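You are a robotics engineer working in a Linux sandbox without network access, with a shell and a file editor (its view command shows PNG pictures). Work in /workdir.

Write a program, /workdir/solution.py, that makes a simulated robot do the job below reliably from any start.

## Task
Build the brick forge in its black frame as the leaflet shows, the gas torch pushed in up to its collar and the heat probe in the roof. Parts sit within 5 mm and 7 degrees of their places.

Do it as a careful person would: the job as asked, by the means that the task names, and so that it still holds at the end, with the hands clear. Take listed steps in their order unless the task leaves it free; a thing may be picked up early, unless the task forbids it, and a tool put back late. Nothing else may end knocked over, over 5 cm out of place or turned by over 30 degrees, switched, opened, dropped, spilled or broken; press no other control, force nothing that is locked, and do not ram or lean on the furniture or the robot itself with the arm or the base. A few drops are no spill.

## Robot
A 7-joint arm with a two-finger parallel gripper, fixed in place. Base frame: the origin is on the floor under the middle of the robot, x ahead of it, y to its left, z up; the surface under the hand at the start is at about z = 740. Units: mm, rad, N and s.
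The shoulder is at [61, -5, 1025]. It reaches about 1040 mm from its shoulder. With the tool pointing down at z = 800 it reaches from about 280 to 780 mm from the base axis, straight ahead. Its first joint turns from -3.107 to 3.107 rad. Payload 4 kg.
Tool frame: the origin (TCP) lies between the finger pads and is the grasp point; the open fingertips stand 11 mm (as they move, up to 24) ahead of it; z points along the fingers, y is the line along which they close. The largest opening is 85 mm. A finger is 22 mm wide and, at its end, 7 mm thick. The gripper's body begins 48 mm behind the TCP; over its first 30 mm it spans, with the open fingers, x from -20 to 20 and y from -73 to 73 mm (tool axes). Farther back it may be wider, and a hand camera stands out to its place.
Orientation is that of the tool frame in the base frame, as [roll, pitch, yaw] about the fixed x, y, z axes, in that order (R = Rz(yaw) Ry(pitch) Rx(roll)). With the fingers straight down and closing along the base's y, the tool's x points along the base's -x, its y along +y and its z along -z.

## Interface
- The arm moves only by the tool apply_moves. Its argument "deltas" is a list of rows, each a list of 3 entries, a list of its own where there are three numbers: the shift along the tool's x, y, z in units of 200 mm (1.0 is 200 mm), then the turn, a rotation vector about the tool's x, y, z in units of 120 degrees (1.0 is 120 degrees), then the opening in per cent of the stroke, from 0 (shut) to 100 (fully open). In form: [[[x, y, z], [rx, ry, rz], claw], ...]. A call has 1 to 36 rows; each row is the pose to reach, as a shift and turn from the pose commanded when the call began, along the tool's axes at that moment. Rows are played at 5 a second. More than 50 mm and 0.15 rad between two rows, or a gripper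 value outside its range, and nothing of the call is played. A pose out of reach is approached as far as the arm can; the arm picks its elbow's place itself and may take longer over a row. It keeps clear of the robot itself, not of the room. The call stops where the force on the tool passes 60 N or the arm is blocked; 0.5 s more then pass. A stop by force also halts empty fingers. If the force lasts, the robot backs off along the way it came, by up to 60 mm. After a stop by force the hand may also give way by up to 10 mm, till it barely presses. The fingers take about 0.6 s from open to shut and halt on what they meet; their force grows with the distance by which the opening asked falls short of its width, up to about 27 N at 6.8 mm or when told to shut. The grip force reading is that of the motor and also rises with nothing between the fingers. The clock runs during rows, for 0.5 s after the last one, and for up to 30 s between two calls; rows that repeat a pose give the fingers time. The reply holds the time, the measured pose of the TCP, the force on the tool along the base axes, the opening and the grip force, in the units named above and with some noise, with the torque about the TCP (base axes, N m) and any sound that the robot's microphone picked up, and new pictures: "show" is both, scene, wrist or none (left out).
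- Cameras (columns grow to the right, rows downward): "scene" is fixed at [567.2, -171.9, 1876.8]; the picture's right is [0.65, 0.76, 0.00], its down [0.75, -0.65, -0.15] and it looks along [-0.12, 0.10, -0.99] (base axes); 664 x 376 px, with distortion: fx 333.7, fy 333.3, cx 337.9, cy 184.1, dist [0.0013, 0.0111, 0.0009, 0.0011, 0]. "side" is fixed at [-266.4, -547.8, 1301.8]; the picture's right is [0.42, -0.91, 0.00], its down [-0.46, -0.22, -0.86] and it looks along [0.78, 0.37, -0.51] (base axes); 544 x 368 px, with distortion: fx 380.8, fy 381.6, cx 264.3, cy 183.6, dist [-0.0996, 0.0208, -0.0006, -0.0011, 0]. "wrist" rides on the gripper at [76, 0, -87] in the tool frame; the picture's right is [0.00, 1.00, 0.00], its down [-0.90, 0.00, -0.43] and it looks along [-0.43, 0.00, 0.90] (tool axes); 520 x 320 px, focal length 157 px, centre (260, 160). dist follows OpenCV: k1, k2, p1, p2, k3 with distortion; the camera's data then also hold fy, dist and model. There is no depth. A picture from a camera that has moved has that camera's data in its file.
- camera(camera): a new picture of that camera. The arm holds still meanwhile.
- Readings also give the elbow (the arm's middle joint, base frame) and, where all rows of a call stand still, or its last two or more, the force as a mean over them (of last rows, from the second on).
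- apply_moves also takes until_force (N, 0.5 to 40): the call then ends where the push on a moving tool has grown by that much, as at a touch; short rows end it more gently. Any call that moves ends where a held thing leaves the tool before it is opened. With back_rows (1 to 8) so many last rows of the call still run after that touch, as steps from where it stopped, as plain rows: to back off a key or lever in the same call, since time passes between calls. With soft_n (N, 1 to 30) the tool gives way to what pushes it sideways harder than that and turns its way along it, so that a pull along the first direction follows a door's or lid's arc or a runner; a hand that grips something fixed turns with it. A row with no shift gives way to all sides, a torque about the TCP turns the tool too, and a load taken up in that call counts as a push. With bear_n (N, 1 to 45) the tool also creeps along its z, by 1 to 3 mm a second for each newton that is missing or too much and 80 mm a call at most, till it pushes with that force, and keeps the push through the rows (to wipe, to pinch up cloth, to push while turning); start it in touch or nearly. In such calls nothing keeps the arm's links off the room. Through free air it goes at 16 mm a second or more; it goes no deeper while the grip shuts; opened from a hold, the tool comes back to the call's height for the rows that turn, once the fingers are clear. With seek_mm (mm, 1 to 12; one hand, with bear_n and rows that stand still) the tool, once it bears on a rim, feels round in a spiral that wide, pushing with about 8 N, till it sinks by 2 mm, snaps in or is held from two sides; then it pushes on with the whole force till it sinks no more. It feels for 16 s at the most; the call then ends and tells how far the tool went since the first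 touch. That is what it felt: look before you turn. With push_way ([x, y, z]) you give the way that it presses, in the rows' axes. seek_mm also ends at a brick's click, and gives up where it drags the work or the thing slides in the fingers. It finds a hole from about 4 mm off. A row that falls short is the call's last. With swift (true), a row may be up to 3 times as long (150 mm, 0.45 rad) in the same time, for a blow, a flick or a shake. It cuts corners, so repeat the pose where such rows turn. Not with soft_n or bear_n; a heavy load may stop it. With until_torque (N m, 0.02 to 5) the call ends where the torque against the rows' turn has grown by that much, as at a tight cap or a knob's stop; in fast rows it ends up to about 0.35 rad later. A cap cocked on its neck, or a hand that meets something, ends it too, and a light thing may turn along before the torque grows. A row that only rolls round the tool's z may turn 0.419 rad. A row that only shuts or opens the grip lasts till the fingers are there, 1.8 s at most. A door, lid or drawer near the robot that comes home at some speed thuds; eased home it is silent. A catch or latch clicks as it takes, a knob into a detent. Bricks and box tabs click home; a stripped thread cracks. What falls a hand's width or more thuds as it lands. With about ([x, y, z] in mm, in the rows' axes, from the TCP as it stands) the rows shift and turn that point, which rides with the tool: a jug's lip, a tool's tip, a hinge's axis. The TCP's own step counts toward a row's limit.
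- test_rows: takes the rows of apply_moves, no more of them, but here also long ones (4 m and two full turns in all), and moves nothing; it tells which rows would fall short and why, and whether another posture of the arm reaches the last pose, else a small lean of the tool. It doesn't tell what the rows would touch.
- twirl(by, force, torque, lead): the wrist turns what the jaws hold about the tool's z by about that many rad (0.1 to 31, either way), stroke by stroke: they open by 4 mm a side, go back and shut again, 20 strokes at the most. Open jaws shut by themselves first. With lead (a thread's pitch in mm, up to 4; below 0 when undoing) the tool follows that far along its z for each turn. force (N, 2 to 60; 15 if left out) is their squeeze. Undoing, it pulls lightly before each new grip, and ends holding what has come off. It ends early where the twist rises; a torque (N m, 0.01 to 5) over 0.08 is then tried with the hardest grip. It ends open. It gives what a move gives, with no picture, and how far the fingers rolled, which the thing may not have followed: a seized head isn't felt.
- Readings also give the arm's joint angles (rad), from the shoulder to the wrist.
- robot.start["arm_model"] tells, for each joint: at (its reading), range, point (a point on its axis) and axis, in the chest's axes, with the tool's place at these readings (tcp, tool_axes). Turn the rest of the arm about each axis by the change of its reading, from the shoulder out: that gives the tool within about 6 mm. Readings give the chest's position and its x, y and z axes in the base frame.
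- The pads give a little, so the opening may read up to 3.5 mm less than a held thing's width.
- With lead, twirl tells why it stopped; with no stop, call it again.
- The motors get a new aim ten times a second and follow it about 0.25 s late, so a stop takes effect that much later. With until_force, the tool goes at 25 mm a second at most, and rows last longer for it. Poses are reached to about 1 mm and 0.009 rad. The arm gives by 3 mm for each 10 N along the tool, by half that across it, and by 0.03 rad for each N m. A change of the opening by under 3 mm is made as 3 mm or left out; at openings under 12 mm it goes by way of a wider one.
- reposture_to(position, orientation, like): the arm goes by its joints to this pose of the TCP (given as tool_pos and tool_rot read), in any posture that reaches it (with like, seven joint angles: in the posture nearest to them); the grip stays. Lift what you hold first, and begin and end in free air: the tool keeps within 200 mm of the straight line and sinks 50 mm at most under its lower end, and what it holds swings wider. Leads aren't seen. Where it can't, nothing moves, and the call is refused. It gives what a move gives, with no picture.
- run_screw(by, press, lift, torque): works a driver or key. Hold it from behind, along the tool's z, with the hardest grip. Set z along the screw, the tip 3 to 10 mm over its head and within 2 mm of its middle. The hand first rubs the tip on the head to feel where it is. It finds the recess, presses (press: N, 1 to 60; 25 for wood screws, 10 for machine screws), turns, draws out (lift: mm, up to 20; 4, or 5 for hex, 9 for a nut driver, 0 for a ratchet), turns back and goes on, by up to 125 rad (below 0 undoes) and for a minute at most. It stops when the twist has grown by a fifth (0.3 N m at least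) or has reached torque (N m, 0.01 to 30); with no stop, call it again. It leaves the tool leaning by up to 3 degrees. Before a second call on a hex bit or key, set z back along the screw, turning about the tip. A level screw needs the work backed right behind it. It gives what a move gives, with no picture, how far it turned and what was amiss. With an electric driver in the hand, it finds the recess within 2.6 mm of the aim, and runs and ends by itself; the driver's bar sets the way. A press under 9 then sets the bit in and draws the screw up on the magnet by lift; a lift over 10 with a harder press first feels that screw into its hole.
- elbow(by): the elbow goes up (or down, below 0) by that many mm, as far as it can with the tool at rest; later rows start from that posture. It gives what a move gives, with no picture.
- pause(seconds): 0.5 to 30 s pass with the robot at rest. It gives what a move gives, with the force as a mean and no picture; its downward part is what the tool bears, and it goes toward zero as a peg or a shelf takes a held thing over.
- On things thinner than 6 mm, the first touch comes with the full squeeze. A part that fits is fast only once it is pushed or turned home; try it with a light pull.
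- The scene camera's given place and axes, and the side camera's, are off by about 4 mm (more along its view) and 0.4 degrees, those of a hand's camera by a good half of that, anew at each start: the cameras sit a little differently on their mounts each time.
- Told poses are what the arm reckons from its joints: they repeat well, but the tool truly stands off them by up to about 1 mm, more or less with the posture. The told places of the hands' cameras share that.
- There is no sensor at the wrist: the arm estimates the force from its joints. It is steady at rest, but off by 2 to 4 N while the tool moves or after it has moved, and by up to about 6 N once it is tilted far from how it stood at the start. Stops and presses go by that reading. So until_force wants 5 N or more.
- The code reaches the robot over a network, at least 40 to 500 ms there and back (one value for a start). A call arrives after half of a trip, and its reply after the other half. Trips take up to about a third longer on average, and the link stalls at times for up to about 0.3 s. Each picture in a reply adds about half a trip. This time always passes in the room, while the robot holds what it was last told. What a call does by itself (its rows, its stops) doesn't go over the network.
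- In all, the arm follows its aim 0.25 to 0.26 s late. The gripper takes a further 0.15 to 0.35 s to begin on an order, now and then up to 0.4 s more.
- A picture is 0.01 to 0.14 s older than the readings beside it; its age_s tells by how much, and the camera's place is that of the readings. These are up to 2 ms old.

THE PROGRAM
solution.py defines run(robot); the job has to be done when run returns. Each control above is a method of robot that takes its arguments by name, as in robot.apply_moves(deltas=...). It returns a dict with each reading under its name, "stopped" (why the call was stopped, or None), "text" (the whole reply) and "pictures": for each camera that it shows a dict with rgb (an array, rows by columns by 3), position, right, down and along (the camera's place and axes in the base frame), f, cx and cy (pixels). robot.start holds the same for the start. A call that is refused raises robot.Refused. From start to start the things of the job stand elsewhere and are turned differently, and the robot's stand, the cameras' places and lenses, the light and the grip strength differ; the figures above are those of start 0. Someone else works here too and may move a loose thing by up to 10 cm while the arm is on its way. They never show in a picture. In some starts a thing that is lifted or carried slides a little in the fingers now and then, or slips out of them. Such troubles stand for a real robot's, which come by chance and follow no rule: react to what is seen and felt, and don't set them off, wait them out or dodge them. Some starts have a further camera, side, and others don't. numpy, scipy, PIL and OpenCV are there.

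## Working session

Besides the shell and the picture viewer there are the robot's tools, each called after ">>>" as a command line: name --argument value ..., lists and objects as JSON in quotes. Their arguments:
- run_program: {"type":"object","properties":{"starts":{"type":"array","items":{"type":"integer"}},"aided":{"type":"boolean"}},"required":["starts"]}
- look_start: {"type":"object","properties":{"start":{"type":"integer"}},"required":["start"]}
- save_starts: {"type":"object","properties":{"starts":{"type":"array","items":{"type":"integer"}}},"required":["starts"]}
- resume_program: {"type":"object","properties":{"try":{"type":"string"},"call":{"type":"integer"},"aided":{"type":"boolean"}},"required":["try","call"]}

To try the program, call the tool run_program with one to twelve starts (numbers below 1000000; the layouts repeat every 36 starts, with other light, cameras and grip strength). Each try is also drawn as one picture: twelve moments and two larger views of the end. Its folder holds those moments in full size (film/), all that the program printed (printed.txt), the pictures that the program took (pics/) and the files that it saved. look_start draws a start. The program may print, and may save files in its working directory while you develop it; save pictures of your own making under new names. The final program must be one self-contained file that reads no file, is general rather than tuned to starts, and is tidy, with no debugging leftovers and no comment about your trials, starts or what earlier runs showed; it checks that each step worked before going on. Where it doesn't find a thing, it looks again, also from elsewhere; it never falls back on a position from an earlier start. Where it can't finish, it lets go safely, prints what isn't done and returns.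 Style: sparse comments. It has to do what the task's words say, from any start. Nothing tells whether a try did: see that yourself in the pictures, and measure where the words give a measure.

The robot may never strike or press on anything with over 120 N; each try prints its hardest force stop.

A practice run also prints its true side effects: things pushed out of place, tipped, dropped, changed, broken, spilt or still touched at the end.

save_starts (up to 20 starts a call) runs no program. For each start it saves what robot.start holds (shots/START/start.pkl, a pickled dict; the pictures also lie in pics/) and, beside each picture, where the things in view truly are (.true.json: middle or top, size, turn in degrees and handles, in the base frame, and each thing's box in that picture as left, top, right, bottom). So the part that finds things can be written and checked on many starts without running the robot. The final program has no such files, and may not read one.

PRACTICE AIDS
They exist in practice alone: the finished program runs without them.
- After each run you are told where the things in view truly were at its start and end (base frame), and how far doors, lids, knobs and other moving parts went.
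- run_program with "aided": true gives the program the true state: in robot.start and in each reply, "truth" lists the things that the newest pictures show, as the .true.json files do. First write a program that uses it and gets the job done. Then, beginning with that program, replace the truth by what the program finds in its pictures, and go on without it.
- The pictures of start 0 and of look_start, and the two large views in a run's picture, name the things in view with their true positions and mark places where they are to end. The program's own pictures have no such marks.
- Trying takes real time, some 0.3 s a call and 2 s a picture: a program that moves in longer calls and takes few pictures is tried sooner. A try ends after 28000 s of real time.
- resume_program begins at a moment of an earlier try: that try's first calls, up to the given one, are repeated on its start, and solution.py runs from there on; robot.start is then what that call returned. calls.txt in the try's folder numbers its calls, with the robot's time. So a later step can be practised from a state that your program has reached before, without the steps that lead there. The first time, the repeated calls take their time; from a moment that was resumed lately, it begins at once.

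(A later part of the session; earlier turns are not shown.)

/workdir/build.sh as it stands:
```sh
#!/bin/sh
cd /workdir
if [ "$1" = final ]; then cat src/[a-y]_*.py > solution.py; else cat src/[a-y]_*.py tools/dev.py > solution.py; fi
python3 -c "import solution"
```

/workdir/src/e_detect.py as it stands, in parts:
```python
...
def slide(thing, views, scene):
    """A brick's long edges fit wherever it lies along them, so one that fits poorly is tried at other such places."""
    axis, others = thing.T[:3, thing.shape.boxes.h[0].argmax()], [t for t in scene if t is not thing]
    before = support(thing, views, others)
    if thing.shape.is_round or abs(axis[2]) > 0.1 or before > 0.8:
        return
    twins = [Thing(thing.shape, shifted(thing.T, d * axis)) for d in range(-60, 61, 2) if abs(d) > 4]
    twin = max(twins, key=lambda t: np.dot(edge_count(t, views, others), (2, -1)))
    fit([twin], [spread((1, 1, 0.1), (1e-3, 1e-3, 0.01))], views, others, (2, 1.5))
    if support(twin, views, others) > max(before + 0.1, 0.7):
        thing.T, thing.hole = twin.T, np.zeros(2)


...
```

```bash
cd /workdir; sed -i 's/or abs(axis\[2\]) > 0.1 or before > 0.8:/or abs(axis[2]) > 0.1 or before > 0.87:/' src/e_detect.py; cat src/g_plan.py
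```

```text
# ---------------------------------------------------------------- planning

class Step:
    """A part's place in the frame's axes, and the offsets by which it gets there.

    The first offset is above all else, the second is the last one in free air. A part that goes into the part of
    another step, its base, follows that one's shift."""

    def __init__(self, name, shape, place, entry, R=None, base=None):
        self.name, self.shape, self.T, self.base = name, shape, pose(place, R), base
        self.entry = np.array(entry, float)
        self.inward = EY if shape is TORCH else -EZ
        across, size = EZ if shape is TORCH else EY, 3.0 if shape is PROBE else 1.4
        self.nudges = [size * (a * EX + b * across) for a, b in NUDGES]
        # A part in a hole is guided by it, and the probe adds its own play to that of its brick.
        self.play = SEATED + 6 * shape.is_round * (1 - np.abs(self.inward)) - 0.9 * (shape is CROWN) * EY

    def goals(self, world):
        if self.shape is PROBE:
            turns = [EX * a for a in np.arange(16) * np.pi / 8]
        else:
            turns = [0 * EX] + ([] if self.shape is TORCH else list(np.pi * np.eye(3)))
        T = world.frame.T @ self.T
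        if self.base in world.placed:
            T = shifted(T, (world.placed[self.base].at - apply(world.frame.T, self.base.T[:3, 3])) * [1, 1, 0])
        return [T @ pose(R=rot(w)) for w in turns]

    def nearest(self, world, T):
        return min(self.goals(world), key=lambda goal: apart(goal, T)[1])

    def way(self, world, T):
        return [shifted(T, world.frame.T[:3, :3] @ d) for d in self.entry]

    def error(self, world, thing):
        """How far the thing's corners, or the ends of its axis, lie from their places, in the frame's axes."""
        P = np.outer(self.shape.profile[[0, -1], 0], EX) if self.shape.is_round else self.shape.boxes.corners()[0]
        return (apply(thing.T, P) - apply(self.nearest(world, thing.T), P)) @ world.frame.T[:3, :3]

    def seated(self, world, thing, slack=0.0):
        return (np.abs(self.error(world, thing)) < self.play + slack).all()


def wall_step(name, side):
    """In beside the posts' flanges, back to the plate, out to the posts, down."""
    entry = [(-4, -16, 104), (-4, -16, 36), (-3, -15, 23), (0.8, -15, 23), (0.8, 1.2, 23), (0.5, 1, 0)]
    return Step(name, WALL, (0, 44.5 * side, LEDGE + 38), np.multiply(entry, (1, side, 1)))


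def roof_step(name, end):
    entry = [(-4, 0, 50), (-4, 0, 26), (-4, 0, 6), (1, 0, 5), (1, 0, 0)]
    return Step(name, ROOF, (52 * end, 0, EAVES + 16), np.multiply(entry, (end, 1, 1)))


def door_step(name, side):
    entry = [(-12, 0, 110), (-7, 0, 30), (0.3, 0, 20), (0.3, 0, 0)]
    return Step(name, DOOR, (-97, 40.5 * side, FLOOR + 41), entry)


SEATED = np.array([3.5, 3.5, 2.4])
NUDGES = ((0, 0), (0, -1), (0, 1), (-1, 0), (1, 0), (0, -2), (0, 2))
EAVES = LEDGE + 76
PLAIN, DRILLED = wall_step("plain wall", 1), wall_step("drilled wall", -1)
MIDDLE = Step("drilled roof brick", CROWN, (0, 0, EAVES + 26), [(0, 0, 64), (0, 0, 42), (0, 0, 0)])
STEPS = [
    Step("hearth slab", HEARTH, (0, 0, FLOOR + 11),
         [(-4, 0, 110), (-4, 0, 48), (-4, 0, 22), (0.6, 0, 17), (0.6, 0, 0)]),
    PLAIN, DRILLED,
    Step("back brick", BACK, (60, 0, FLOOR + 51.75), [(-6, 0, 92), (-6, 0, 68), (-5, 0, 6), (0.5, 0, 5), (0.5, 0, 0)]),
    roof_step("back roof brick", 1), roof_step("front roof brick", -1), MIDDLE,
    Step("gas torch", TORCH, (0, -120.5, 58), [(0, -42, 65), (0, -38, 24), (0, -35, 0.5), (0, 0, 0.5)],
         rot(EZ * np.pi / 2), DRILLED),
    Step("heat probe", PROBE, (0, 0, EAVES + 32.5), [(0, 0, 96), (0, 0, 76), (0, 0, 0)], rot(EY * np.pi / 2), MIDDLE),
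    door_step("left door", 1), door_step("right door", -1)]
TILTS = [s * t for t in (0, 0.12, 0.24, 0.37, 0.5, 0.65, 0.8, 0.92) for s in {1, -1 if t else 1}]
OVERHEAD = 96.0
WIDEST, RELEASE = 78.0, 10.0
ROOMY, TIGHT = 2.5, 0.5
NOTHING = Boxes([], [])
# Ways across the table: how high the load goes, and how near the shoulder it is drawn.
DETOURS = ((0, np.inf), (135, np.inf), (180, np.inf), (135, 600), (200, np.inf), (200, 560), (240, 520), (300, 480))


def last_step(shape):
    return max(k for k, step in enumerate(STEPS) if step.shape is shape)


def levelled(T):
    """The same pose of a turned shape, rolled so that its y axis lies level."""
    y = np.cross(EZ, T[:3, 0]) if abs(T[2, 0]) < 0.98 else T[:3, 1]
    return facing(T[:3, 3], np.cross(T[:3, 0], y), T[:3, 0])


def holds(thing):
    """Where the pads may take the thing: point, closing axis, top, how far the tips pass the point, width, cost."""
    if thing.shape is TORCH:
        spots = [(x, 21, abs(x - 26) / 40) for x in (30, 36, 23, 10, -8, -28)] + [(76, 25, 2.5)]
        return [(EX * x, EY, EZ, d, w, c + (13 - d) / 16) for x, w, c in spots for d in (13, 9, 5)]
    if thing.shape is PROBE:
        spots = ((-35.5, 28, 0), (-4, 10, 2.5), (10, 10, 3), (24, 10, 4))
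        return [(EX * x, EY, EZ, d, w, c + (9 - d) / 8) for x, w, c in spots for d in (9, 6, 4)]
    h, axes, found = thing.shape.boxes.h[0], np.eye(3), []
    k = np.abs(thing.T[2, :3]).argmax()
    top = axes[k] * np.sign(thing.T[2, k])
    for j in (j for j in range(3) if j != k and h[j] < WIDEST / 2):
        i = 3 - j - k
        for shift, depth in itertools.product((0, -5, 5, -14, 14, -26, 26, -42, 42), (28, 20, 14, 10)):
            if abs(shift) < max(h[i] - 10, 6) and depth < 2 * h[k]:
                cost = abs(shift) / 18 + (shift / 30) ** 2 + 12 / depth + (depth < 12) + (h[j] > h[i]) * 0.1
                found.append((axes[i] * shift + top * (h[k] - depth / 2), axes[j], top, depth / 2, 2 * h[j], cost))
    return found


def turns_needed(shape, T):
    """How many quarter turns in the hand, each about the line along which the fingers close, set a brick upright."""
    k = np.abs(T[2, :3]).argmax()
    return 0 if shape.is_round or k == 2 else 1 if shape.boxes.h[0][1 - k] < WIDEST / 2 else 2


class Grip:
    """G is the tool in the thing's axes, T the tool at the pick. A leaning pick tips the thing into line with it."""

    def __init__(self, G, T, width, cost, lean):
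        self.G, self.T, self.width, self.cost, self.lean = G, T, width, cost, lean
        self.opening = self.approach = self.lift = None


# A move with no step sets the thing aside, away from some boxes.
Move = collections.namedtuple("Move", "thing grip step away")
Push = collections.namedtuple("Push", "thing down end up")


class World:
    def __init__(self, kin, table, half):
        self.kin, self.table, self.half = kin, table, half
        self.frame, self.fixed, self.loose, self.placed, self.failed = None, [], [], {}, []
        x, y = half + 20
        self.top = Boxes.spans([(-x, x, -y, y, -50, 0)]).at(table)
        self.overhead = Boxes.spans([(-x, x, -y, y, 0, OVERHEAD - 12)]).at(table)
        self.room = Boxes.join([
            Boxes.spans(mirrored([(-x, x, y, y + 50, 0, 900)]) + [(x, x + 50, -y, y, 0, 900)]).at(table),
            Boxes.spans([(-65, 65, -65, 65, 0, 360)]).at(flat(*kin.shoulder[:2], 0))])

    @property
    def forge(self):
        return [self.frame, *self.placed.values()]

    @property
    def things(self):
        return self.forge + self.fixed + self.loose

    @property
    def undone(self):
        return [step for step in STEPS if step not in self.placed]

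    def solid(self, *without):
        return Boxes.join([self.room] + [t.boxes for t in self.things if t not in without])

    def covering(self, step):
        """The later steps whose parts stand in the way of this one's."""
        way = self.placed[step].shape.boxes.along(step.way(self, step.nearest(self, self.placed[step].T)))
        return [s for s in STEPS[STEPS.index(step) + 1:] if s in self.placed and way.gap(self.placed[s].boxes) < -0.8]

    def unplace(self, step):
        for later in self.covering(step):
            if later in self.placed:
                self.unplace(later)
        self.loose.append(self.placed.pop(step))

    def bed(self, thing):
        """Sets a thing that lies nearly at rest exactly on the table or in its stand; tells whether it does."""
        T = levelled(thing.T) if thing.shape.is_round else thing.T
        stands = [t for t in self.fixed if t.shape is CRADLE and np.hypot(*(t.at - thing.at)[:2]) < 15]
        play = 3.5 if thing.boxes.gap(self.solid(thing, *stands)) > 1 else 0.5
        for rest in [pose(CRADLED * EZ)] if stands else thing.shape.rests:
            up = T[:3, :3] @ rest[2, :3]
            if np.linalg.norm(up - EZ) < 0.025 * play and abs(T[2, 3] - TABLE - rest[2, 3]) < play:
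                thing.T = shifted(turned(T, np.cross(up, EZ)), (TABLE + rest[2, 3] - T[2, 3]) * EZ)
                return True
        return False

    def reachable(self, poses):
        return all(self.kin.ease(T) > 0 for T in poses)

    def route(self, A, B, body, solid):
        """Rows from A to B that keep the body clear of everything; None where there are none."""
        need, wide = min(12, body.along([A, B]).gap(solid) - 1.5), Boxes.join([solid, self.overhead])
        for level, far in DETOURS:
            up, down = (self.climb(T, body, level, far) for T in (A, B))
            rows = through(A, up) + self.kin.sweep(up[-1], down[-1]) + through(down[-1], down[::-1] + [B])
            poses = through(A, rows, 20)
            midway = [T for T in poses if all(np.hypot(*(T - E)[:2, 3]) > 30 or apart(T, E)[1] > 0.35 for E in (A, B))]
            if all(self.kin.ease(T) > -0.06 for T in (up[-1], down[-1])) and body.along(midway).gap(wide) > 12 \
                    and body.along(poses).gap(solid) > need:
                return rows
        return None

    def climb(self, T, body, level, far):
        """Poses that lift the body to that level, as straight as the arm can, and then draw it in."""
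        levels = np.arange(body.at(T).corners()[..., 2].min() - TABLE + 33, level + 32, 33).clip(max=level)
        return [self.raised(T, body, h) for h in levels] + [self.raised(T, body, level, far)]

    def raised(self, T, body, level, far=np.inf):
        """The pose with the body lifted to that level; where the wrist cannot follow, the whole arm swings up."""
        out = (T[:3, 3] - self.kin.shoulder) * [1, 1, 0]
        up = max(0, TABLE + level - body.at(T).corners()[..., 2].min())
        lifted = self.kin.within(shifted(T, up * EZ - unit(out) * max(0, np.linalg.norm(out) - far)))
        if self.kin.ease(lifted) > -0.06:
            return lifted
        return turned(T, np.cross(out, EZ) * up / (out @ out), self.kin.shoulder)

    def grips(self, thing):
        """All ways to take the thing from above, the most promising first."""
        is_round = thing.shape.is_round
        if is_round:
            thing.T = levelled(thing.T)
        leans = (0, 0.2, -0.2, 0.4, -0.4, 0.6, -0.6) if is_round else (0, 0.08, 0.15, 0.22, 0.3, 0.38, 0.46, -0.2, -0.4)
        if is_round and abs(thing.T[2, 0]) > 0.7:
            leans = np.arange(-5, 7) * np.pi / 6
        outward, options = heading(azimuth(thing.at - self.kin.shoulder)), []
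        for p, axis, top, beyond, width, cost in holds(thing):
            along, about = np.cross(axis, top), apply(thing.T, p)
            hinge = thing.T[:3, :3] @ along
            hinge = hinge * (1 if is_round or np.cross(hinge, -EZ) @ outward > 0 else -1)
            turns = [turned(np.eye(4), hinge * lean, about) @ thing.T for lean in leans]
            for tilt in TILTS:
                z = along * np.sin(tilt) - top * np.cos(tilt)
                G = facing(p + z * (beyond - fingertip(width)), z, np.cross(axis, z))
                for G in (G, G * [-1, -1, 1, 1]):
                    base = cost + 2.5 * thing.shape.end_on(apply(G, EYE))
                    for lean, turn in zip(leans, turns):
                        T, lean = turn @ G, 0 if is_round else abs(lean)
                        if T[2, 2] < -0.55:
                            options.append(Grip(G, T, width, base + 8 * lean + (lean > 0) + 3 * (1 + T[2, 2]), lean))
        return sorted(options, key=lambda g: g.cost)

    def rise(self, T, way, body):
        """Poses that lead from T along the way till the body is above all loose things."""
        far = max(45, (TABLE + OVERHEAD + 4 - body.at(T).corners()[..., 2].min()) / way[2])
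        return [self.kin.within(shifted(T, way * s)) for s in np.linspace(0, far, int(far / 14) + 2)[1:]]

    def pick(self, thing, grip, solid, margin):
        """Finds the grip its opening and its ways in and out. Gives the cost of their tightness, or None."""
        shut = hand(round(grip.width))
        own = thing.shape.boxes.at(inv(grip.G))
        if shut.at(grip.T).gap(self.top) < 1.5 or shut.grown(-0.6).gap(own) < -0.5 * thing.shape.is_round:
            return None
        if shut.at(grip.T).gap(solid) < margin + 0.5:
            return None
        options = []
        for spare in (26, 18, 12, 8):
            opening = min(85, round(grip.width + spare))
            body = hand(opening)
            if body.at(grip.T).gap(self.top) < 1.5:
                continue
            for way in (-grip.T[:3, 2], EZ):
                path = self.rise(grip.T, way, body)
                swept = Boxes.join([body.along([grip.T, *path]), shut.at(grip.T)])
                gap = min(swept.gap(solid), 1.5 * body.along([grip.T, *path]).gap(thing.boxes))
                if gap > margin and self.reachable(path[-1:]):
                    options.append((5 / (gap + 0.7) - 0.001 * spare, opening, path))
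                if gap > 8 or grip.T[2, 2] < -0.999:
                    break
            if options and options[-1][0] < 0.4:
                break
        if not options:
            return None
        cost, grip.opening, grip.approach = min(options, key=lambda o: o[0])
        stuck = thing.shape is TORCH and DRILLED in self.placed and thing.boxes.gap(self.placed[DRILLED].boxes) < 1
        drawn = [shifted(grip.T, -40 * stuck * thing.T[:3, 0])]
        for way in (EZ, -grip.T[:3, 2]):
            path = self.rise(drawn[0], way, Boxes.join([shut, own]))
            grip.lift = drawn * int(stuck) + path
            if self.reachable(path[-1:]) and shut.along(grip.lift).gap(solid) > margin - 0.5 \
                    and own.along(path).gap(solid) > min(0.5, thing.boxes.gap(solid) - 1):
                return cost
        return None

    def put(self, way, width, solid, margin=1.5):
        """The cost of the hand's taking this way in and its way out again, or None."""
        end = way[-1]
        if end[2, 2] > -0.55 or not self.reachable([end, way[0]]):
            return None
        body = hand(min(85, round(width + RELEASE)))
        swept = Boxes.join([hand(round(width)).along(through(way[0], way, 15)), body.at(end)])
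        gap = min(swept.gap(solid), swept.gap(self.top))
        if gap < margin:
            return None
        for out in (-end[:3, 2], EZ):
            path = self.rise(end, out, body)
            if body.along(path).gap(solid) > margin and self.reachable(path[-1:]):
                return 3 / max(gap, 0.5) + 3 * (1 + end[2, 2]) + 2 * max(0, 0.3 - self.kin.ease(end)), path
        return None

    def seating(self, step, G, width, solid, margin):
        """The best of the step's goals for a thing held by G, as (cost, goal, way out), or None."""
        options = []
        for goal in step.goals(self):
            result = self.put(step.way(self, goal @ G), width, solid, margin)
            if result:
                options.append((result[0], goal, result[1]))
        return min(options, key=lambda o: o[0], default=None)

    def grip_for(self, thing, step, margin=ROOMY, solid=None, near=None):
        """The best grip for the step, or with no step for setting the thing aside; None where there is none."""
        solid = solid or self.solid(thing)
        if step and turns_needed(thing.shape, thing.T):
            return None
        best, least, sequels, stop = None, np.inf, {}, np.inf
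        for grip in self.grips(thing):
            if grip.cost > min(least - 0.6, stop):
                break
            ease, key = self.kin.ease(grip.T), id(grip.G)
            if not step and key not in sequels:
                sequels[key] = self.resting(thing, grip.G, grip.width)
            if step and step.shape.is_round and step.shape.end_on(apply(grip.G, EYE)):
                continue
            if ease <= 0 or not sequels.get(key, True) or grip.cost + sequels.get(key, [0])[0] > least:
                continue
            tightness = self.pick(thing, grip, solid, margin)
            if tightness is None:
                continue
            if key not in sequels:
                sequels[key] = self.seating(step, grip.G, grip.width, solid, 0.6 * margin)
            if sequels[key]:
                failures = sum(np.less(apart(T, grip.T), (12, 0.2)).all() for T in self.failed)
                cost = grip.cost + tightness + 2 * max(0, 0.3 - ease) + sequels[key][0] + 2 * failures
                if near is not None:
                    cost += 0.4 * min(1.0, apart(near, grip.T)[1] * 5)
                if cost < least:
                    best, least = grip, cost
                    stop = min(stop, grip.cost + 1.2 + tightness) if step and not failures else stop
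        return best

    def resting(self, thing, G, width):
        """How a thing held by G is best set on the table, as (cost, pose): upright, else turned a step that way."""
        options, aim = [], max(turns_needed(thing.shape, thing.T) - 1, 0)
        for T in thing.shape.rests:
            tool = T @ G
            if tool[2, 2] < -0.55 and hand(round(width)).at(tool).corners()[..., 2].min() > 1.5:
                options.append((3 * (1 + tool[2, 2]) + 10 * (turns_needed(thing.shape, T) - aim), T))
        return min(options, key=lambda o: o[0], default=None)

    def parking(self, thing, G, width, away):
        """A free place for the held thing, away from those boxes and easy to take from, as (goal, way out)."""
        rest, solid = self.resting(thing, G, width), self.solid(thing)
        if rest is None:
            return None
        P = grid(self.table, self.half)[::3, ::3]
        site = Boxes.spans([(-190, 120, -110, 110, 0, 50), (-60, 60, -270, 0, 0, 50)]).at(self.frame.T)
        crowd = Boxes.join([solid, site, away])
        room = np.array([crowd.distance(row + 15 * EZ) for row in P])
        room = np.minimum(room, (self.half - np.abs(apply(inv(self.table), P)[..., :2])).min(2))
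        far = np.linalg.norm((P - self.kin.shoulder)[..., :2], axis=2)
        outline = thing.shape.boxes.at(rest[1]).corners().reshape(-1, 3)
        outline = np.concatenate([outline * f for f in (1, 0.5, 0)])
        options = []
        for i, j in zip(*np.nonzero((room > 45) & (far > 300) & (far < 660))):
            for yaw in np.arange(8) * np.pi / 4 if i % 2 == j % 2 == 0 else ():
                T = flat(*P[i, j, :2], azimuth(P[i, j] - self.kin.shoulder) + yaw)
                u, v = np.round(apply(inv(self.table) @ T, outline)[:, :2] / (3 * CELL) + np.divide(room.shape, 2)).T
                gap = room[np.int32(u.clip(0, len(room) - 1)), np.int32(v.clip(0, room.shape[1] - 1))].min()
                cost = 60 / max(gap, 1) + abs(far[i, j] - 480) / 150 + np.linalg.norm(P[i, j] - thing.at) / 600
                if gap > 22:
                    options.append((cost, T @ rest[1]))
        turns = turns_needed(thing.shape, rest[1])
        step = next((s for s in self.undone if s.shape is thing.shape and not turns), None)
        found = []
        for _, goal in sorted(options, key=lambda o: o[0])[:200]:
            result = self.put([shifted(goal @ G, EZ * (OVERHEAD + 4)), goal @ G], width, solid)
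            if result and result[0] < 2.5 + 3 * (1 + (rest[1] @ G)[2, 2]):
                found.append((goal, result[1]))
                twin = Thing(thing.shape, goal)
                grip = self.grip_for(twin, step, solid=solid)
                if grip and (step or self.resting(twin, grip.G, grip.width)[0] < 5):
                    return found[-1]
                if len(found) > 5:
                    break
        return found[0] if found else None

    def hinders(self, step, thing):
        """The loose things that keep the thing from being brought to the step's place."""
        goal = Thing(step.shape, step.goals(self)[0])
        path = step.shape.boxes.along(through(goal.T, step.way(self, goal.T)[::-1], 15))
        near = sorted((t for t in self.loose if t is not thing and t.boxes.distance(goal.at)[0] < 220),
                      key=lambda t: t.boxes.distance(goal.at)[0])
        chamber = Boxes.spans([(-114, 77, -61, 61, 0, 150)]).at(self.frame.T)
        inside = [t for t in near if t.boxes.gap(path) < 4 or t.boxes.gap(chamber) < -1]
        if inside:
            return sorted(inside, key=lambda t: -last_step(t.shape))
        tools = {id(g.G): g for g in self.grips(goal)[:600]}.values()
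        for count in range(len(near) + 1):
            solid = self.solid(thing, *near[:count])
            if any(self.seating(step, g.G, g.width, solid, 0.6 * ROOMY) for g in tools):
                return near[count - 1:count] if count else []
        return []

    def walled_in(self, part):
        """The loose things, but for that part, that the growing forge would put out of the hand's reach."""
        found = []
        for thing in self.loose:
            last = last_step(thing.shape)
            if thing is not part and thing.boxes.distance(self.frame.at)[0] < 200 and last:
                built = [s.shape.boxes.at(self.frame.T @ s.T) for s in STEPS[:last]]
                solid = Boxes.join([self.solid(*self.loose)] + built)
                if not self.grip_for(thing, None, solid=solid):
                    found.append(thing)
        return found

    def next_move(self, step, thing):
        """What to carry next for the step's sake; None where nothing helps."""
        place = step.shape.boxes.at(step.goals(self)[0]).grown(70)
        for other in self.hinders(step, thing):
            move = self.aside(other, place)
            if move:
                return move
        grip = self.grip_for(thing, step)
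        return Move(thing, grip, step, NOTHING) if grip else self.aside(thing, NOTHING)

    def aside(self, thing, away, waiting=()):
        """The move that sets the thing aside, or first a neighbour that is in the hand's way, or else a push."""
        grip = self.grip_for(thing, None)
        if grip is None and len(waiting) < 2:
            bare = self.solid(*self.loose)
            grip = self.grip_for(thing, None, solid=bare) or self.grip_for(thing, None, TIGHT, bare)
            if grip:
                swept = hand(grip.opening).along([grip.T, *grip.approach, *grip.lift])
                swept = Boxes.join([swept, thing.shape.boxes.at(inv(grip.G)).along(grip.lift)])
                for other in sorted(self.loose, key=lambda t: t.boxes.gap(swept)):
                    if other is not thing and other not in waiting and other.boxes.gap(swept) < ROOMY + 1:
                        move = self.aside(other, Boxes.join([away, thing.boxes.grown(60)]), (*waiting, thing))
                        if move:
                            return move
                grip = self.grip_for(thing, None, TIGHT)
        return Move(thing, grip, None, away) if grip else self.push(thing)

    def push(self, thing):
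        """A push with shut fingers that slides the thing to where it can be taken, or a far one nearer; else None."""
        solid, size = self.solid(thing), np.ptp(thing.shape.boxes.corners(), axis=(0, 1))
        length = max((thing.T[:3, :3] * size).T, key=lambda v: np.hypot(*v[:2]))
        ways = [heading(azimuth(length) + turn * np.pi / 4) for turn in (0, 4, 2, 6, 1, 3, 5, 7)]
        out = (thing.at - self.kin.shoulder) * [1, 1, 0]
        inward = [way for way in ways if np.linalg.norm(out) > 760 and way @ unit(out) < -0.6]
        for freeing, options, lengths in ((True, ways, (45, 80, 120)), (False, inward, (120, 80, 45))):
            for way, far in itertools.product(options, lengths):
                twin = Thing(thing.shape, shifted(thing.T, far * way))
                swept = thing.shape.boxes.along(between(thing.T, twin.T, 8))
                if swept.gap(solid) > min(1, thing.boxes.gap(solid) - 1) \
                        and (np.abs(apply(inv(self.table), twin.at)[:2]) < self.half - 50).all() \
                        and (not freeing or self.grip_for(twin, None, 2 * ROOMY, solid)):
                    push = self.stroke(thing, way, far, Boxes.join([solid, self.top]))
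                    if push:
                        return push
        return None

    def stroke(self, thing, way, far, solid):
        """The fingers' way down behind the thing, on with it so far, and up again.

        Fingers that slant far over the thing hook its top edge, and straighten as they draw it along."""
        body, side, corners = hand(0), np.cross(EZ, way), thing.boxes.corners()
        rear = np.r_[thing.at[:2], max(corners[..., 2].min(), TABLE)] + way * ((corners - thing.at) @ way).min()
        slants = itertools.product((0, -0.3, 0.3, 0.7, -0.7, -1, -1.2, -1.45, -1.75),
                                   (0, 0.15, -0.15, 0.35, -0.35, 0.6, -0.6), (0, 0.2, -0.2, 0.5, -0.5, 0.8, -0.8))
        for (ahead, across, off), x in itertools.product(sorted(slants, key=np.linalg.norm), (side, -side, way, -way)):
            z, hook = unit(ahead * way + across * side - EZ), ahead < -0.5
            tip = rear + 45 * off * side + (np.clip(np.ptp(corners[..., 2]) - 2, 14, 31) if hook else 9) * EZ
            poses = (facing(tip - back * way - fingertip(0) * z, z, x) for back in range(12, 90, 3))
            T = next((T for T in itertools.takewhile(lambda T: self.reachable([T]), poses)
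                      if body.at(T).gap(thing.boxes) > 4), None)
            if T is None or body.at(T).gap(solid) < 2 or body.at(shifted(T, 40 * way)).gap(thing.boxes) > -3:
                continue
            end = shifted(turned(T, hook * far / 300 * np.cross(way, EZ), apply(T, fingertip(0) * EZ)), (far + 6) * way)
            back = shifted(end, -6 * way)
            down, up = self.rise(T, EZ, hand(85))[::-1] + [T], [back] + self.rise(back, EZ, body)
            if self.reachable([down[0], end, up[-1]]) and body.along(down).gap(thing.boxes) > 3 \
                    and body.along(down + between(T, end, 10) + up).gap(solid) > 2:
                return Push(thing, down, end, up)
        return None
```

```bash
cd /workdir; ./build.sh; awk 'length>120' src/*.py; cp -r src /tmp/src_035; cat > tools/verdict.py <<'EOF'
import sys,re,glob,os
for d in sorted(glob.glob(f'/workdir/runs/{sys.argv[1]}_*')): print(d, os.listdir(d)); break
EOF
python3 - 034 < tools/verdict.py; cat runs/034_start71/printed.txt | tail -3
```

```text
/workdir/runs/034_start39 ['offs.txt', 'film', 'dev.txt', 'calls.txt', 'solution.py', 'printed.txt', 'pics', 'log.pkl', 'frame.pkl', 'film.png']
back roof brick: the roof brick has slipped out of the fingers
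left door: something new lies near the door brick
the forge is built
```

>>> run_program --starts '[71,82,84,86,87,88,93,94,96,107]' --aided true

```text
start 71: the program ran to its end; ended at 721 s after 384 calls; force stops 0; side effects: none; picture: runs/035_start71/film.png
truly, at the start (base frame, mm): hearth slab middle [454.0, 384.0, 751.0], turned 7.0 degrees; plain wall brick middle [593.0, 470.0, 778.0], turned -110.0 degrees; drilled wall brick middle [598.0, 618.0, 778.0], turned -2.0 degrees; back brick middle [654.0, 340.0, 770.0], turned 163.0 degrees; roof brick middle [556.0, 347.0, 756.0], turned 99.0 degrees; door brick middle [814.0, -60.0, 781.0], turned 103.0 degrees; roof brick middle [472.0, -194.0, 756.0], turned -156.0 degrees; door brick middle [817.0, 0.0, 781.0], turned 97.0 degrees; drilled roof brick middle [489.0, 34.0, 766.0], turned 73.0 degrees; gas torch middle [663.0, -168.0, 759.0], turned 30.0 degrees; heat probe middle [734.0, -37.0, 750.0], turned -83.0 degrees
truly, at the end (base frame, mm): hearth slab middle [625.0, 210.0, 765.0], turned 90.0 degrees; plain wall brick middle [624.0, 256.0, 798.0], turned -90.0 degrees; drilled wall brick middle [626.0, 165.0, 798.0], turned -90.0 degrees; back brick middle [686.0, 211.0, 806.0], turned 90.0 degrees; roof brick middle [678.0, 210.0, 852.0], turned 90.0 degrees; door brick middle [529.0, 170.0, 795.0], turned 90.0 degrees; roof brick middle [572.0, 210.0, 852.0], turned -90.0 degrees; door brick middle [529.0, 251.0, 795.0], turned 90.0 degrees; drilled roof brick middle [625.0, 209.0, 862.0], turned 90.0 degrees; gas torch middle [625.0, 89.0, 798.0], turned -90.0 degrees; heat probe middle [624.0, 209.0, 868.0], turned 150.0 degrees; leaflet middle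 [885.0, 286.0, 873.0], turned -76.0 degrees
hearth slab: the hearth slab has slipped out of the fingers
left door: something new lies near the door brick
the forge is built

start 82: the program ran to its end; ended at 625 s after 344 calls; force stops 0; side effects: none; picture: runs/035_start82/film.png
truly, at the start (base frame, mm): hearth slab middle [405.0, 267.0, 751.0], turned 98.0 degrees; plain wall brick middle [595.0, 257.0, 778.0], turned -57.0 degrees; drilled wall brick middle [524.0, 388.0, 778.0], turned 78.0 degrees; back brick middle [628.0, 155.0, 770.0], turned 4.0 degrees; roof brick middle [360.0, 499.0, 756.0], turned -56.0 degrees; door brick middle [287.0, 114.0, 781.0], turned -163.0 degrees; roof brick middle [349.0, -344.0, 756.0], turned 31.0 degrees; door brick middle [284.0, -175.0, 781.0], turned -144.0 degrees; drilled roof brick middle [537.0, -317.0, 766.0], turned 111.0 degrees; gas torch middle [392.0, -31.0, 759.0], turned 135.0 degrees; heat probe middle [464.0, -210.0, 754.0], turned -80.0 degrees; leaflet middle [792.0, 26.0, 873.0], turned -87.0 degrees
truly, at the end (base frame, mm): hearth slab middle [476.0, 110.0, 765.0], turned -90.0 degrees; plain wall brick middle [476.0, 156.0, 798.0], turned -90.0 degrees; drilled wall brick middle [475.0, 66.0, 798.0], turned 90.0 degrees; back brick middle [536.0, 110.0, 806.0], turned 90.0 degrees; roof brick middle [528.0, 110.0, 852.0], turned -90.0 degrees; door brick middle [379.0, 151.0, 795.0], turned -90.0 degrees; roof brick middle [422.0, 110.0, 852.0], turned 90.0 degrees; door brick middle [379.0, 70.0, 795.0], turned 90.0 degrees; drilled roof brick middle [476.0, 111.0, 862.0], turned -90.0 degrees; gas torch middle [474.0, -10.0, 798.0], turned -90.0 degrees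; heat probe middle [476.0, 110.0, 868.0], turned 14.0 degrees; leaflet middle [792.0, 26.0, 873.0], turned -87.0 degrees
the forge is built

start 84: the program ran to its end; ended at 844 s after 411 calls; force stops 0; side effects: none; picture: runs/035_start84/film.png
truly, at the start (base frame, mm): hearth slab middle [520.0, -469.0, 751.0], turned -115.0 degrees; plain wall brick middle [583.0, -397.0, 778.0], turned 39.0 degrees; drilled wall brick middle [438.0, -248.0, 778.0], turned -92.0 degrees; back brick middle [292.0, -259.0, 770.0], turned -103.0 degrees; roof brick middle [501.0, -85.0, 756.0], turned 50.0 degrees; door brick middle [343.0, -598.0, 781.0], turned 93.0 degrees; roof brick middle [140.0, -411.0, 756.0], turned -142.0 degrees; door brick middle [383.0, -373.0, 781.0], turned 106.0 degrees; drilled roof brick middle [223.0, -733.0, 766.0], turned 125.0 degrees; gas torch middle [-22.0, -670.0, 759.0], turned -135.0 degrees; heat probe middle [386.0, -489.0, 767.0], turned 97.0 degrees
truly, at the end (base frame, mm): hearth slab middle [344.0, -471.0, 765.0], turned -135.0 degrees; plain wall brick middle [376.0, -439.0, 798.0], turned 45.0 degrees; drilled wall brick middle [311.0, -503.0, 798.0], turned 45.0 degrees; back brick middle [386.0, -513.0, 806.0], turned 45.0 degrees; roof brick middle [306.0, -433.0, 852.0], turned 45.0 degrees; door brick middle [246.0, -431.0, 795.0], turned 45.0 degrees; roof brick middle [381.0, -508.0, 852.0], turned -135.0 degrees; door brick middle [304.0, -373.0, 795.0], turned -135.0 degrees; drilled roof brick middle [343.0, -470.0, 862.0], turned -135.0 degrees; gas torch middle [257.0, -556.0, 798.0], turned -135.0 degrees; heat probe middle [344.0, -470.0, 868.0], turned -160.0 degrees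; leaflet middle [542.0, -738.0, 873.0], turned -138.0 degrees
back brick: the fingers did not close on the back brick
the forge is built

start 86: the program ran to its end; ended at 817 s after 426 calls; force stops 0; side effects: none; picture: runs/035_start86/film.png
truly, at the start (base frame, mm): hearth slab middle [682.0, 251.0, 751.0], turned -170.0 degrees; plain wall brick middle [606.0, 565.0, 778.0], turned -35.0 degrees; drilled wall brick middle [435.0, 567.0, 778.0], turned 84.0 degrees; back brick middle [464.0, 400.0, 770.0], turned -96.0 degrees; roof brick middle [610.0, 415.0, 756.0], turned 176.0 degrees; door brick middle [410.0, 30.0, 781.0], turned 50.0 degrees; roof brick middle [375.0, -48.0, 756.0], turned -175.0 degrees; door brick middle [411.0, -132.0, 781.0], turned 89.0 degrees; drilled roof brick middle [661.0, -73.0, 766.0], turned -3.0 degrees; gas torch middle [533.0, 218.0, 778.0], turned 97.0 degrees; heat probe middle [670.0, 82.0, 750.0], turned 21.0 degrees
truly, at the end (base frame, mm): hearth slab middle [525.0, 260.0, 765.0], turned -90.0 degrees; plain wall brick middle [525.0, 306.0, 798.0], turned -90.0 degrees; drilled wall brick middle [525.0, 215.0, 798.0], turned 90.0 degrees; back brick middle [586.0, 260.0, 806.0], turned 90.0 degrees; roof brick middle [578.0, 260.0, 852.0], turned 90.0 degrees; door brick middle [428.0, 301.0, 795.0], turned -90.0 degrees; roof brick middle [473.0, 260.0, 852.0], turned -90.0 degrees; door brick middle [428.0, 220.0, 795.0], turned -90.0 degrees; drilled roof brick middle [525.0, 260.0, 862.0], turned 90.0 degrees; gas torch middle [526.0, 139.0, 798.0], turned -90.0 degrees; heat probe middle [526.0, 260.0, 868.0], turned -14.0 degrees; leaflet middle [858.0, 274.0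, 873.0], turned -91.0 degrees
drilled wall: the wall brick has slipped out of the fingers
right door: the door brick has slipped out of the fingers
the forge is built

start 87: the program ran to its end; ended at 990 s after 559 calls; force stops 0; side effects: none; picture: runs/035_start87/film.png
truly, at the start (base frame, mm): hearth slab middle [540.0, 424.0, 751.0], turned 126.0 degrees; plain wall brick middle [576.0, 645.0, 778.0], turned -90.0 degrees; drilled wall brick middle [611.0, 564.0, 778.0], turned 113.0 degrees; back brick middle [351.0, 470.0, 770.0], turned 20.0 degrees; roof brick middle [418.0, 588.0, 756.0], turned 42.0 degrees; door brick middle [663.0, 154.0, 781.0], turned -3.0 degrees; roof brick middle [384.0, -122.0, 756.0], turned -66.0 degrees; door brick middle [639.0, -65.0, 781.0], turned 176.0 degrees; drilled roof brick middle [600.0, -167.0, 766.0], turned 146.0 degrees; gas torch middle [420.0, 220.0, 777.0], turned -159.0 degrees; heat probe middle [423.0, 28.0, 750.0], turned -44.0 degrees
truly, at the end (base frame, mm): hearth slab middle [526.0, 210.0, 765.0], turned 90.0 degrees; plain wall brick middle [524.0, 256.0, 798.0], turned -90.0 degrees; drilled wall brick middle [526.0, 165.0, 798.0], turned -90.0 degrees; back brick middle [586.0, 210.0, 806.0], turned -90.0 degrees; roof brick middle [472.0, 210.0, 852.0], turned 90.0 degrees; door brick middle [429.0, 251.0, 795.0], turned 90.0 degrees; roof brick middle [578.0, 211.0, 852.0], turned -90.0 degrees; door brick middle [429.0, 170.0, 795.0], turned -90.0 degrees; drilled roof brick middle [525.0, 210.0, 862.0], turned -90.0 degrees; gas torch middle [525.0, 89.0, 798.0], turned -90.0 degrees; heat probe middle [525.0, 210.0, 868.0], turned -8.0 degrees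; leaflet middle [814.0, 256.0, 873.0], turned -91.0 degrees
hearth slab: the hearth slab has slipped out of the fingers
back brick: the back brick has slipped out of the fingers
back brick: the back brick has slipped out of the fingers
back brick: the back brick has slipped out of the fingers
the forge is built

start 88: the program ran to its end; ended at 651 s after 374 calls; force stops 0; side effects: none; picture: runs/035_start88/film.png
truly, at the start (base frame, mm): hearth slab middle [534.0, 326.0, 751.0], turned -94.0 degrees; plain wall brick middle [635.0, 64.0, 778.0], turned 149.0 degrees; drilled wall brick middle [543.0, 475.0, 778.0], turned -69.0 degrees; back brick middle [310.0, 324.0, 770.0], turned -98.0 degrees; roof brick middle [382.0, 460.0, 756.0], turned -107.0 degrees; door brick middle [385.0, 309.0, 781.0], turned 37.0 degrees; roof brick middle [353.0, -216.0, 756.0], turned -116.0 degrees; door brick middle [282.0, 190.0, 781.0], turned 113.0 degrees; drilled roof brick middle [385.0, -19.0, 766.0], turned -162.0 degrees; gas torch middle [445.0, -165.0, 776.0], turned -90.0 degrees; heat probe middle [302.0, 93.0, 750.0], turned 3.0 degrees
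truly, at the end (base frame, mm): hearth slab middle [476.0, 160.0, 765.0], turned -90.0 degrees; plain wall brick middle [475.0, 205.0, 798.0], turned -90.0 degrees; drilled wall brick middle [476.0, 115.0, 798.0], turned 90.0 degrees; back brick middle [536.0, 161.0, 806.0], turned -90.0 degrees; roof brick middle [528.0, 161.0, 852.0], turned 90.0 degrees; door brick middle [379.0, 120.0, 795.0], turned -90.0 degrees; roof brick middle [424.0, 161.0, 852.0], turned 90.0 degrees; door brick middle [379.0, 202.0, 795.0], turned -90.0 degrees; drilled roof brick middle [476.0, 161.0, 862.0], turned 90.0 degrees; gas torch middle [476.0, 39.0, 798.0], turned -91.0 degrees; heat probe middle [476.0, 161.0, 868.0], turned -145.0 degrees; leaflet middle [813.0, 155.0, 873.0], turned -89.0 degrees
gas torch: the gas torch is not where it was
the forge is built

start 93: the program ran to its end; ended at 721 s after 370 calls; force stops 0; side effects: none; picture: runs/035_start93/film.png
truly, at the start (base frame, mm): hearth slab middle [690.0, 294.0, 751.0], turned 179.0 degrees; plain wall brick middle [536.0, 337.0, 778.0], turned -58.0 degrees; drilled wall brick middle [676.0, 555.0, 778.0], turned -10.0 degrees; back brick middle [416.0, 295.0, 770.0], turned 83.0 degrees; roof brick middle [474.0, 451.0, 756.0], turned 3.0 degrees; door brick middle [640.0, 78.0, 781.0], turned -5.0 degrees; roof brick middle [367.0, -235.0, 756.0], turned 82.0 degrees; door brick middle [395.0, -13.0, 781.0], turned 129.0 degrees; drilled roof brick middle [679.0, -51.0, 766.0], turned 103.0 degrees; gas torch middle [528.0, -246.0, 759.0], turned -154.0 degrees; heat probe middle [671.0, -241.0, 750.0], turned -34.0 degrees
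truly, at the end (base frame, mm): hearth slab middle [526.0, 161.0, 765.0], turned -90.0 degrees; plain wall brick middle [526.0, 206.0, 798.0], turned -90.0 degrees; drilled wall brick middle [526.0, 115.0, 798.0], turned 90.0 degrees; back brick middle [586.0, 161.0, 806.0], turned -90.0 degrees; roof brick middle [578.0, 161.0, 852.0], turned 90.0 degrees; door brick middle [429.0, 120.0, 795.0], turned -90.0 degrees; roof brick middle [473.0, 160.0, 852.0], turned -90.0 degrees; door brick middle [429.0, 201.0, 795.0], turned -90.0 degrees; drilled roof brick middle [526.0, 160.0, 862.0], turned -90.0 degrees; gas torch middle [525.0, 39.0, 798.0], turned -90.0 degrees; heat probe middle [526.0, 160.0, 868.0], turned -101.0 degrees; leaflet middle [847.0, 212.0, 873.0], turned -92.0 degrees
heat probe: the heat probe has slipped out of the fingers
the forge is built

start 94: the program crashed; ended at 123 s after 66 calls; force stops 0; side effects: none; picture: runs/035_start94/film.png
truly, at the start (base frame, mm): hearth slab middle [451.0, 678.0, 751.0], turned 109.0 degrees; plain wall brick middle [583.0, 413.0, 778.0], turned 67.0 degrees; drilled wall brick middle [348.0, 316.0, 778.0], turned 15.0 degrees; back brick middle [630.0, 265.0, 770.0], turned -72.0 degrees; roof brick middle [422.0, 531.0, 756.0], turned 140.0 degrees; door brick middle [538.0, -48.0, 781.0], turned -152.0 degrees; roof brick middle [363.0, 78.0, 756.0], turned -120.0 degrees; door brick middle [660.0, 175.0, 781.0], turned -6.0 degrees; drilled roof brick middle [632.0, -46.0, 766.0], turned -123.0 degrees; gas torch middle [491.0, 104.0, 759.0], turned -81.0 degrees; heat probe middle [547.0, -167.0, 750.0], turned 59.0 degrees
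truly, at the end (base frame, mm): hearth slab middle [525.0, 260.0, 765.0], turned -90.0 degrees; plain wall brick middle [583.0, 413.0, 778.0], turned 67.0 degrees; drilled wall brick middle [348.0, 316.0, 778.0], turned 15.0 degrees; back brick middle [630.0, 265.0, 770.0], turned -72.0 degrees; roof brick middle [422.0, 531.0, 756.0], turned 140.0 degrees; door brick middle [538.0, -48.0, 781.0], turned -152.0 degrees; roof brick middle [363.0, 78.0, 756.0], turned -120.0 degrees; door brick middle [660.0, 175.0, 781.0], turned -6.0 degrees; drilled roof brick middle [632.0, -46.0, 766.0], turned -123.0 degrees; gas torch middle [491.0, 104.0, 759.0], turned -81.0 degrees; heat probe middle [547.0, -167.0, 750.0], turned 59.0 degrees; leaflet middle [808.0, 230.0, 873.0], turned -88.0 degrees
Traceback (most recent call last):
  File "solution.py", line 2076, in run
    try: _run(robot)
         ~~~~^^^^^^^
  File "solution.py", line 1989, in run
    part()
    ~~~~^^
  File "solution.py", line 1964, in build
    self.advance(world.undone[0])
    ~~~~~~~~~~~~^^^^^^^^^^^^^^^^^
  File "solution.py", line 1935, in advance
    world, part, move = self.world, self.part_for(step), None
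                                    ~~~~~~~~~~~~~^^^^^^
  File "solution.py", line 1742, in part_for
    return self.wall_for(step, parts)
           ~~~~~~~~~~~~~^^^^^^^^^^^^^
  File "solution.py", line 1729, in wall_for
    slide(wall, views, self.world.things)
    ~~~~~^^^^^^^^^^^^^^^^^^^^^^^^^^^^^^^^
  File "solution.py", line 892, in slide
    fit([twin], [spread((1, 1, 0.1), (1e-3, 1e-3, 0.01))], views, others, (2, 1.5))
    ~~~^^^^^^^^^^^^^^^^^^^^^^^^^^^^^^^^^^^^^^^^^^^^^^^^^^^^^^^^^^^^^^^^^^^^^^^^^^^^
  File "solution.py", line 516, in fit
    mount, n = views[0].camera.mount, 6 * len(groups)
               ~~~~~^^^
IndexError: list index out of range

start 96: the program ran to its end; ended at 1298 s after 737 calls; force stops 0; side effects: none; picture: runs/035_start96/film.png
truly, at the start (base frame, mm): hearth slab middle [630.0, 293.0, 751.0], turned -79.0 degrees; plain wall brick middle [440.0, 195.0, 778.0], turned -85.0 degrees; drilled wall brick middle [477.0, 467.0, 778.0], turned -87.0 degrees; back brick middle [494.0, -66.0, 770.0], turned 159.0 degrees; roof brick middle [436.0, 289.0, 756.0], turned 162.0 degrees; door brick middle [712.0, -281.0, 781.0], turned -50.0 degrees; roof brick middle [399.0, -41.0, 756.0], turned 82.0 degrees; door brick middle [385.0, -273.0, 781.0], turned 170.0 degrees; drilled roof brick middle [661.0, -176.0, 766.0], turned -85.0 degrees; gas torch middle [597.0, 66.0, 778.0], turned 100.0 degrees; heat probe middle [748.0, 123.0, 750.0], turned 27.0 degrees
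truly, at the end (base frame, mm): hearth slab middle [576.0, 110.0, 765.0], turned -90.0 degrees; plain wall brick middle [575.0, 155.0, 798.0], turned 90.0 degrees; drilled wall brick middle [576.0, 65.0, 798.0], turned 90.0 degrees; back brick middle [635.0, 110.0, 806.0], turned 90.0 degrees; roof brick middle [628.0, 110.0, 852.0], turned 90.0 degrees; door brick middle [477.0, 69.0, 795.0], turned 91.0 degrees; roof brick middle [522.0, 110.0, 852.0], turned 90.0 degrees; door brick middle [478.0, 150.0, 795.0], turned -90.0 degrees; drilled roof brick middle [575.0, 110.0, 862.0], turned -90.0 degrees; gas torch middle [575.0, -11.0, 798.0], turned -91.0 degrees; heat probe middle [575.0, 110.0, 868.0], turned 81.0 degrees; leaflet middle [901.0, 134.0, 873.0], turned -88.0 degrees
hearth slab: the hearth slab has slipped out of the fingers
drilled wall: the wall brick has slipped out of the fingers
back brick: the back brick has slipped out of the fingers
back brick: the back brick is not where it was
back brick: the back brick is not where it was
heat probe: the heat probe has slipped out of the fingers
heat probe: the heat probe has slipped out of the fingers
right door: the door brick has slipped out of the fingers
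the forge is built

start 107: the program ran to its end; ended at 676 s after 391 calls; force stops 0; side effects: none; picture: runs/035_start107/film.png
truly, at the start (base frame, mm): hearth slab middle [454.0, 384.0, 751.0], turned 7.0 degrees; plain wall brick middle [593.0, 470.0, 778.0], turned -110.0 degrees; drilled wall brick middle [598.0, 618.0, 778.0], turned -2.0 degrees; back brick middle [654.0, 340.0, 770.0], turned 163.0 degrees; roof brick middle [556.0, 347.0, 756.0], turned 99.0 degrees; door brick middle [814.0, -60.0, 781.0], turned 103.0 degrees; roof brick middle [472.0, -194.0, 756.0], turned -156.0 degrees; door brick middle [817.0, 0.0, 781.0], turned 97.0 degrees; drilled roof brick middle [489.0, 34.0, 766.0], turned 73.0 degrees; gas torch middle [663.0, -168.0, 759.0], turned 30.0 degrees; heat probe middle [734.0, -37.0, 750.0], turned -83.0 degrees
truly, at the end (base frame, mm): hearth slab middle [626.0, 211.0, 765.0], turned 90.0 degrees; plain wall brick middle [626.0, 256.0, 798.0], turned -90.0 degrees; drilled wall brick middle [626.0, 165.0, 798.0], turned -90.0 degrees; back brick middle [686.0, 211.0, 806.0], turned 90.0 degrees; roof brick middle [678.0, 211.0, 852.0], turned -90.0 degrees; door brick middle [529.0, 170.0, 795.0], turned 90.0 degrees; roof brick middle [573.0, 211.0, 852.0], turned 90.0 degrees; door brick middle [528.0, 251.0, 795.0], turned 90.0 degrees; drilled roof brick middle [626.0, 211.0, 862.0], turned -90.0 degrees; gas torch middle [625.0, 89.0, 798.0], turned -91.0 degrees; heat probe middle [625.0, 211.0, 868.0], turned 172.0 degrees; leaflet middle [885.0, 286.0, 873.0], turned -76.0 degrees
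left door: something new lies near the door brick
left door: something new lies near the door brick
the forge is built
```

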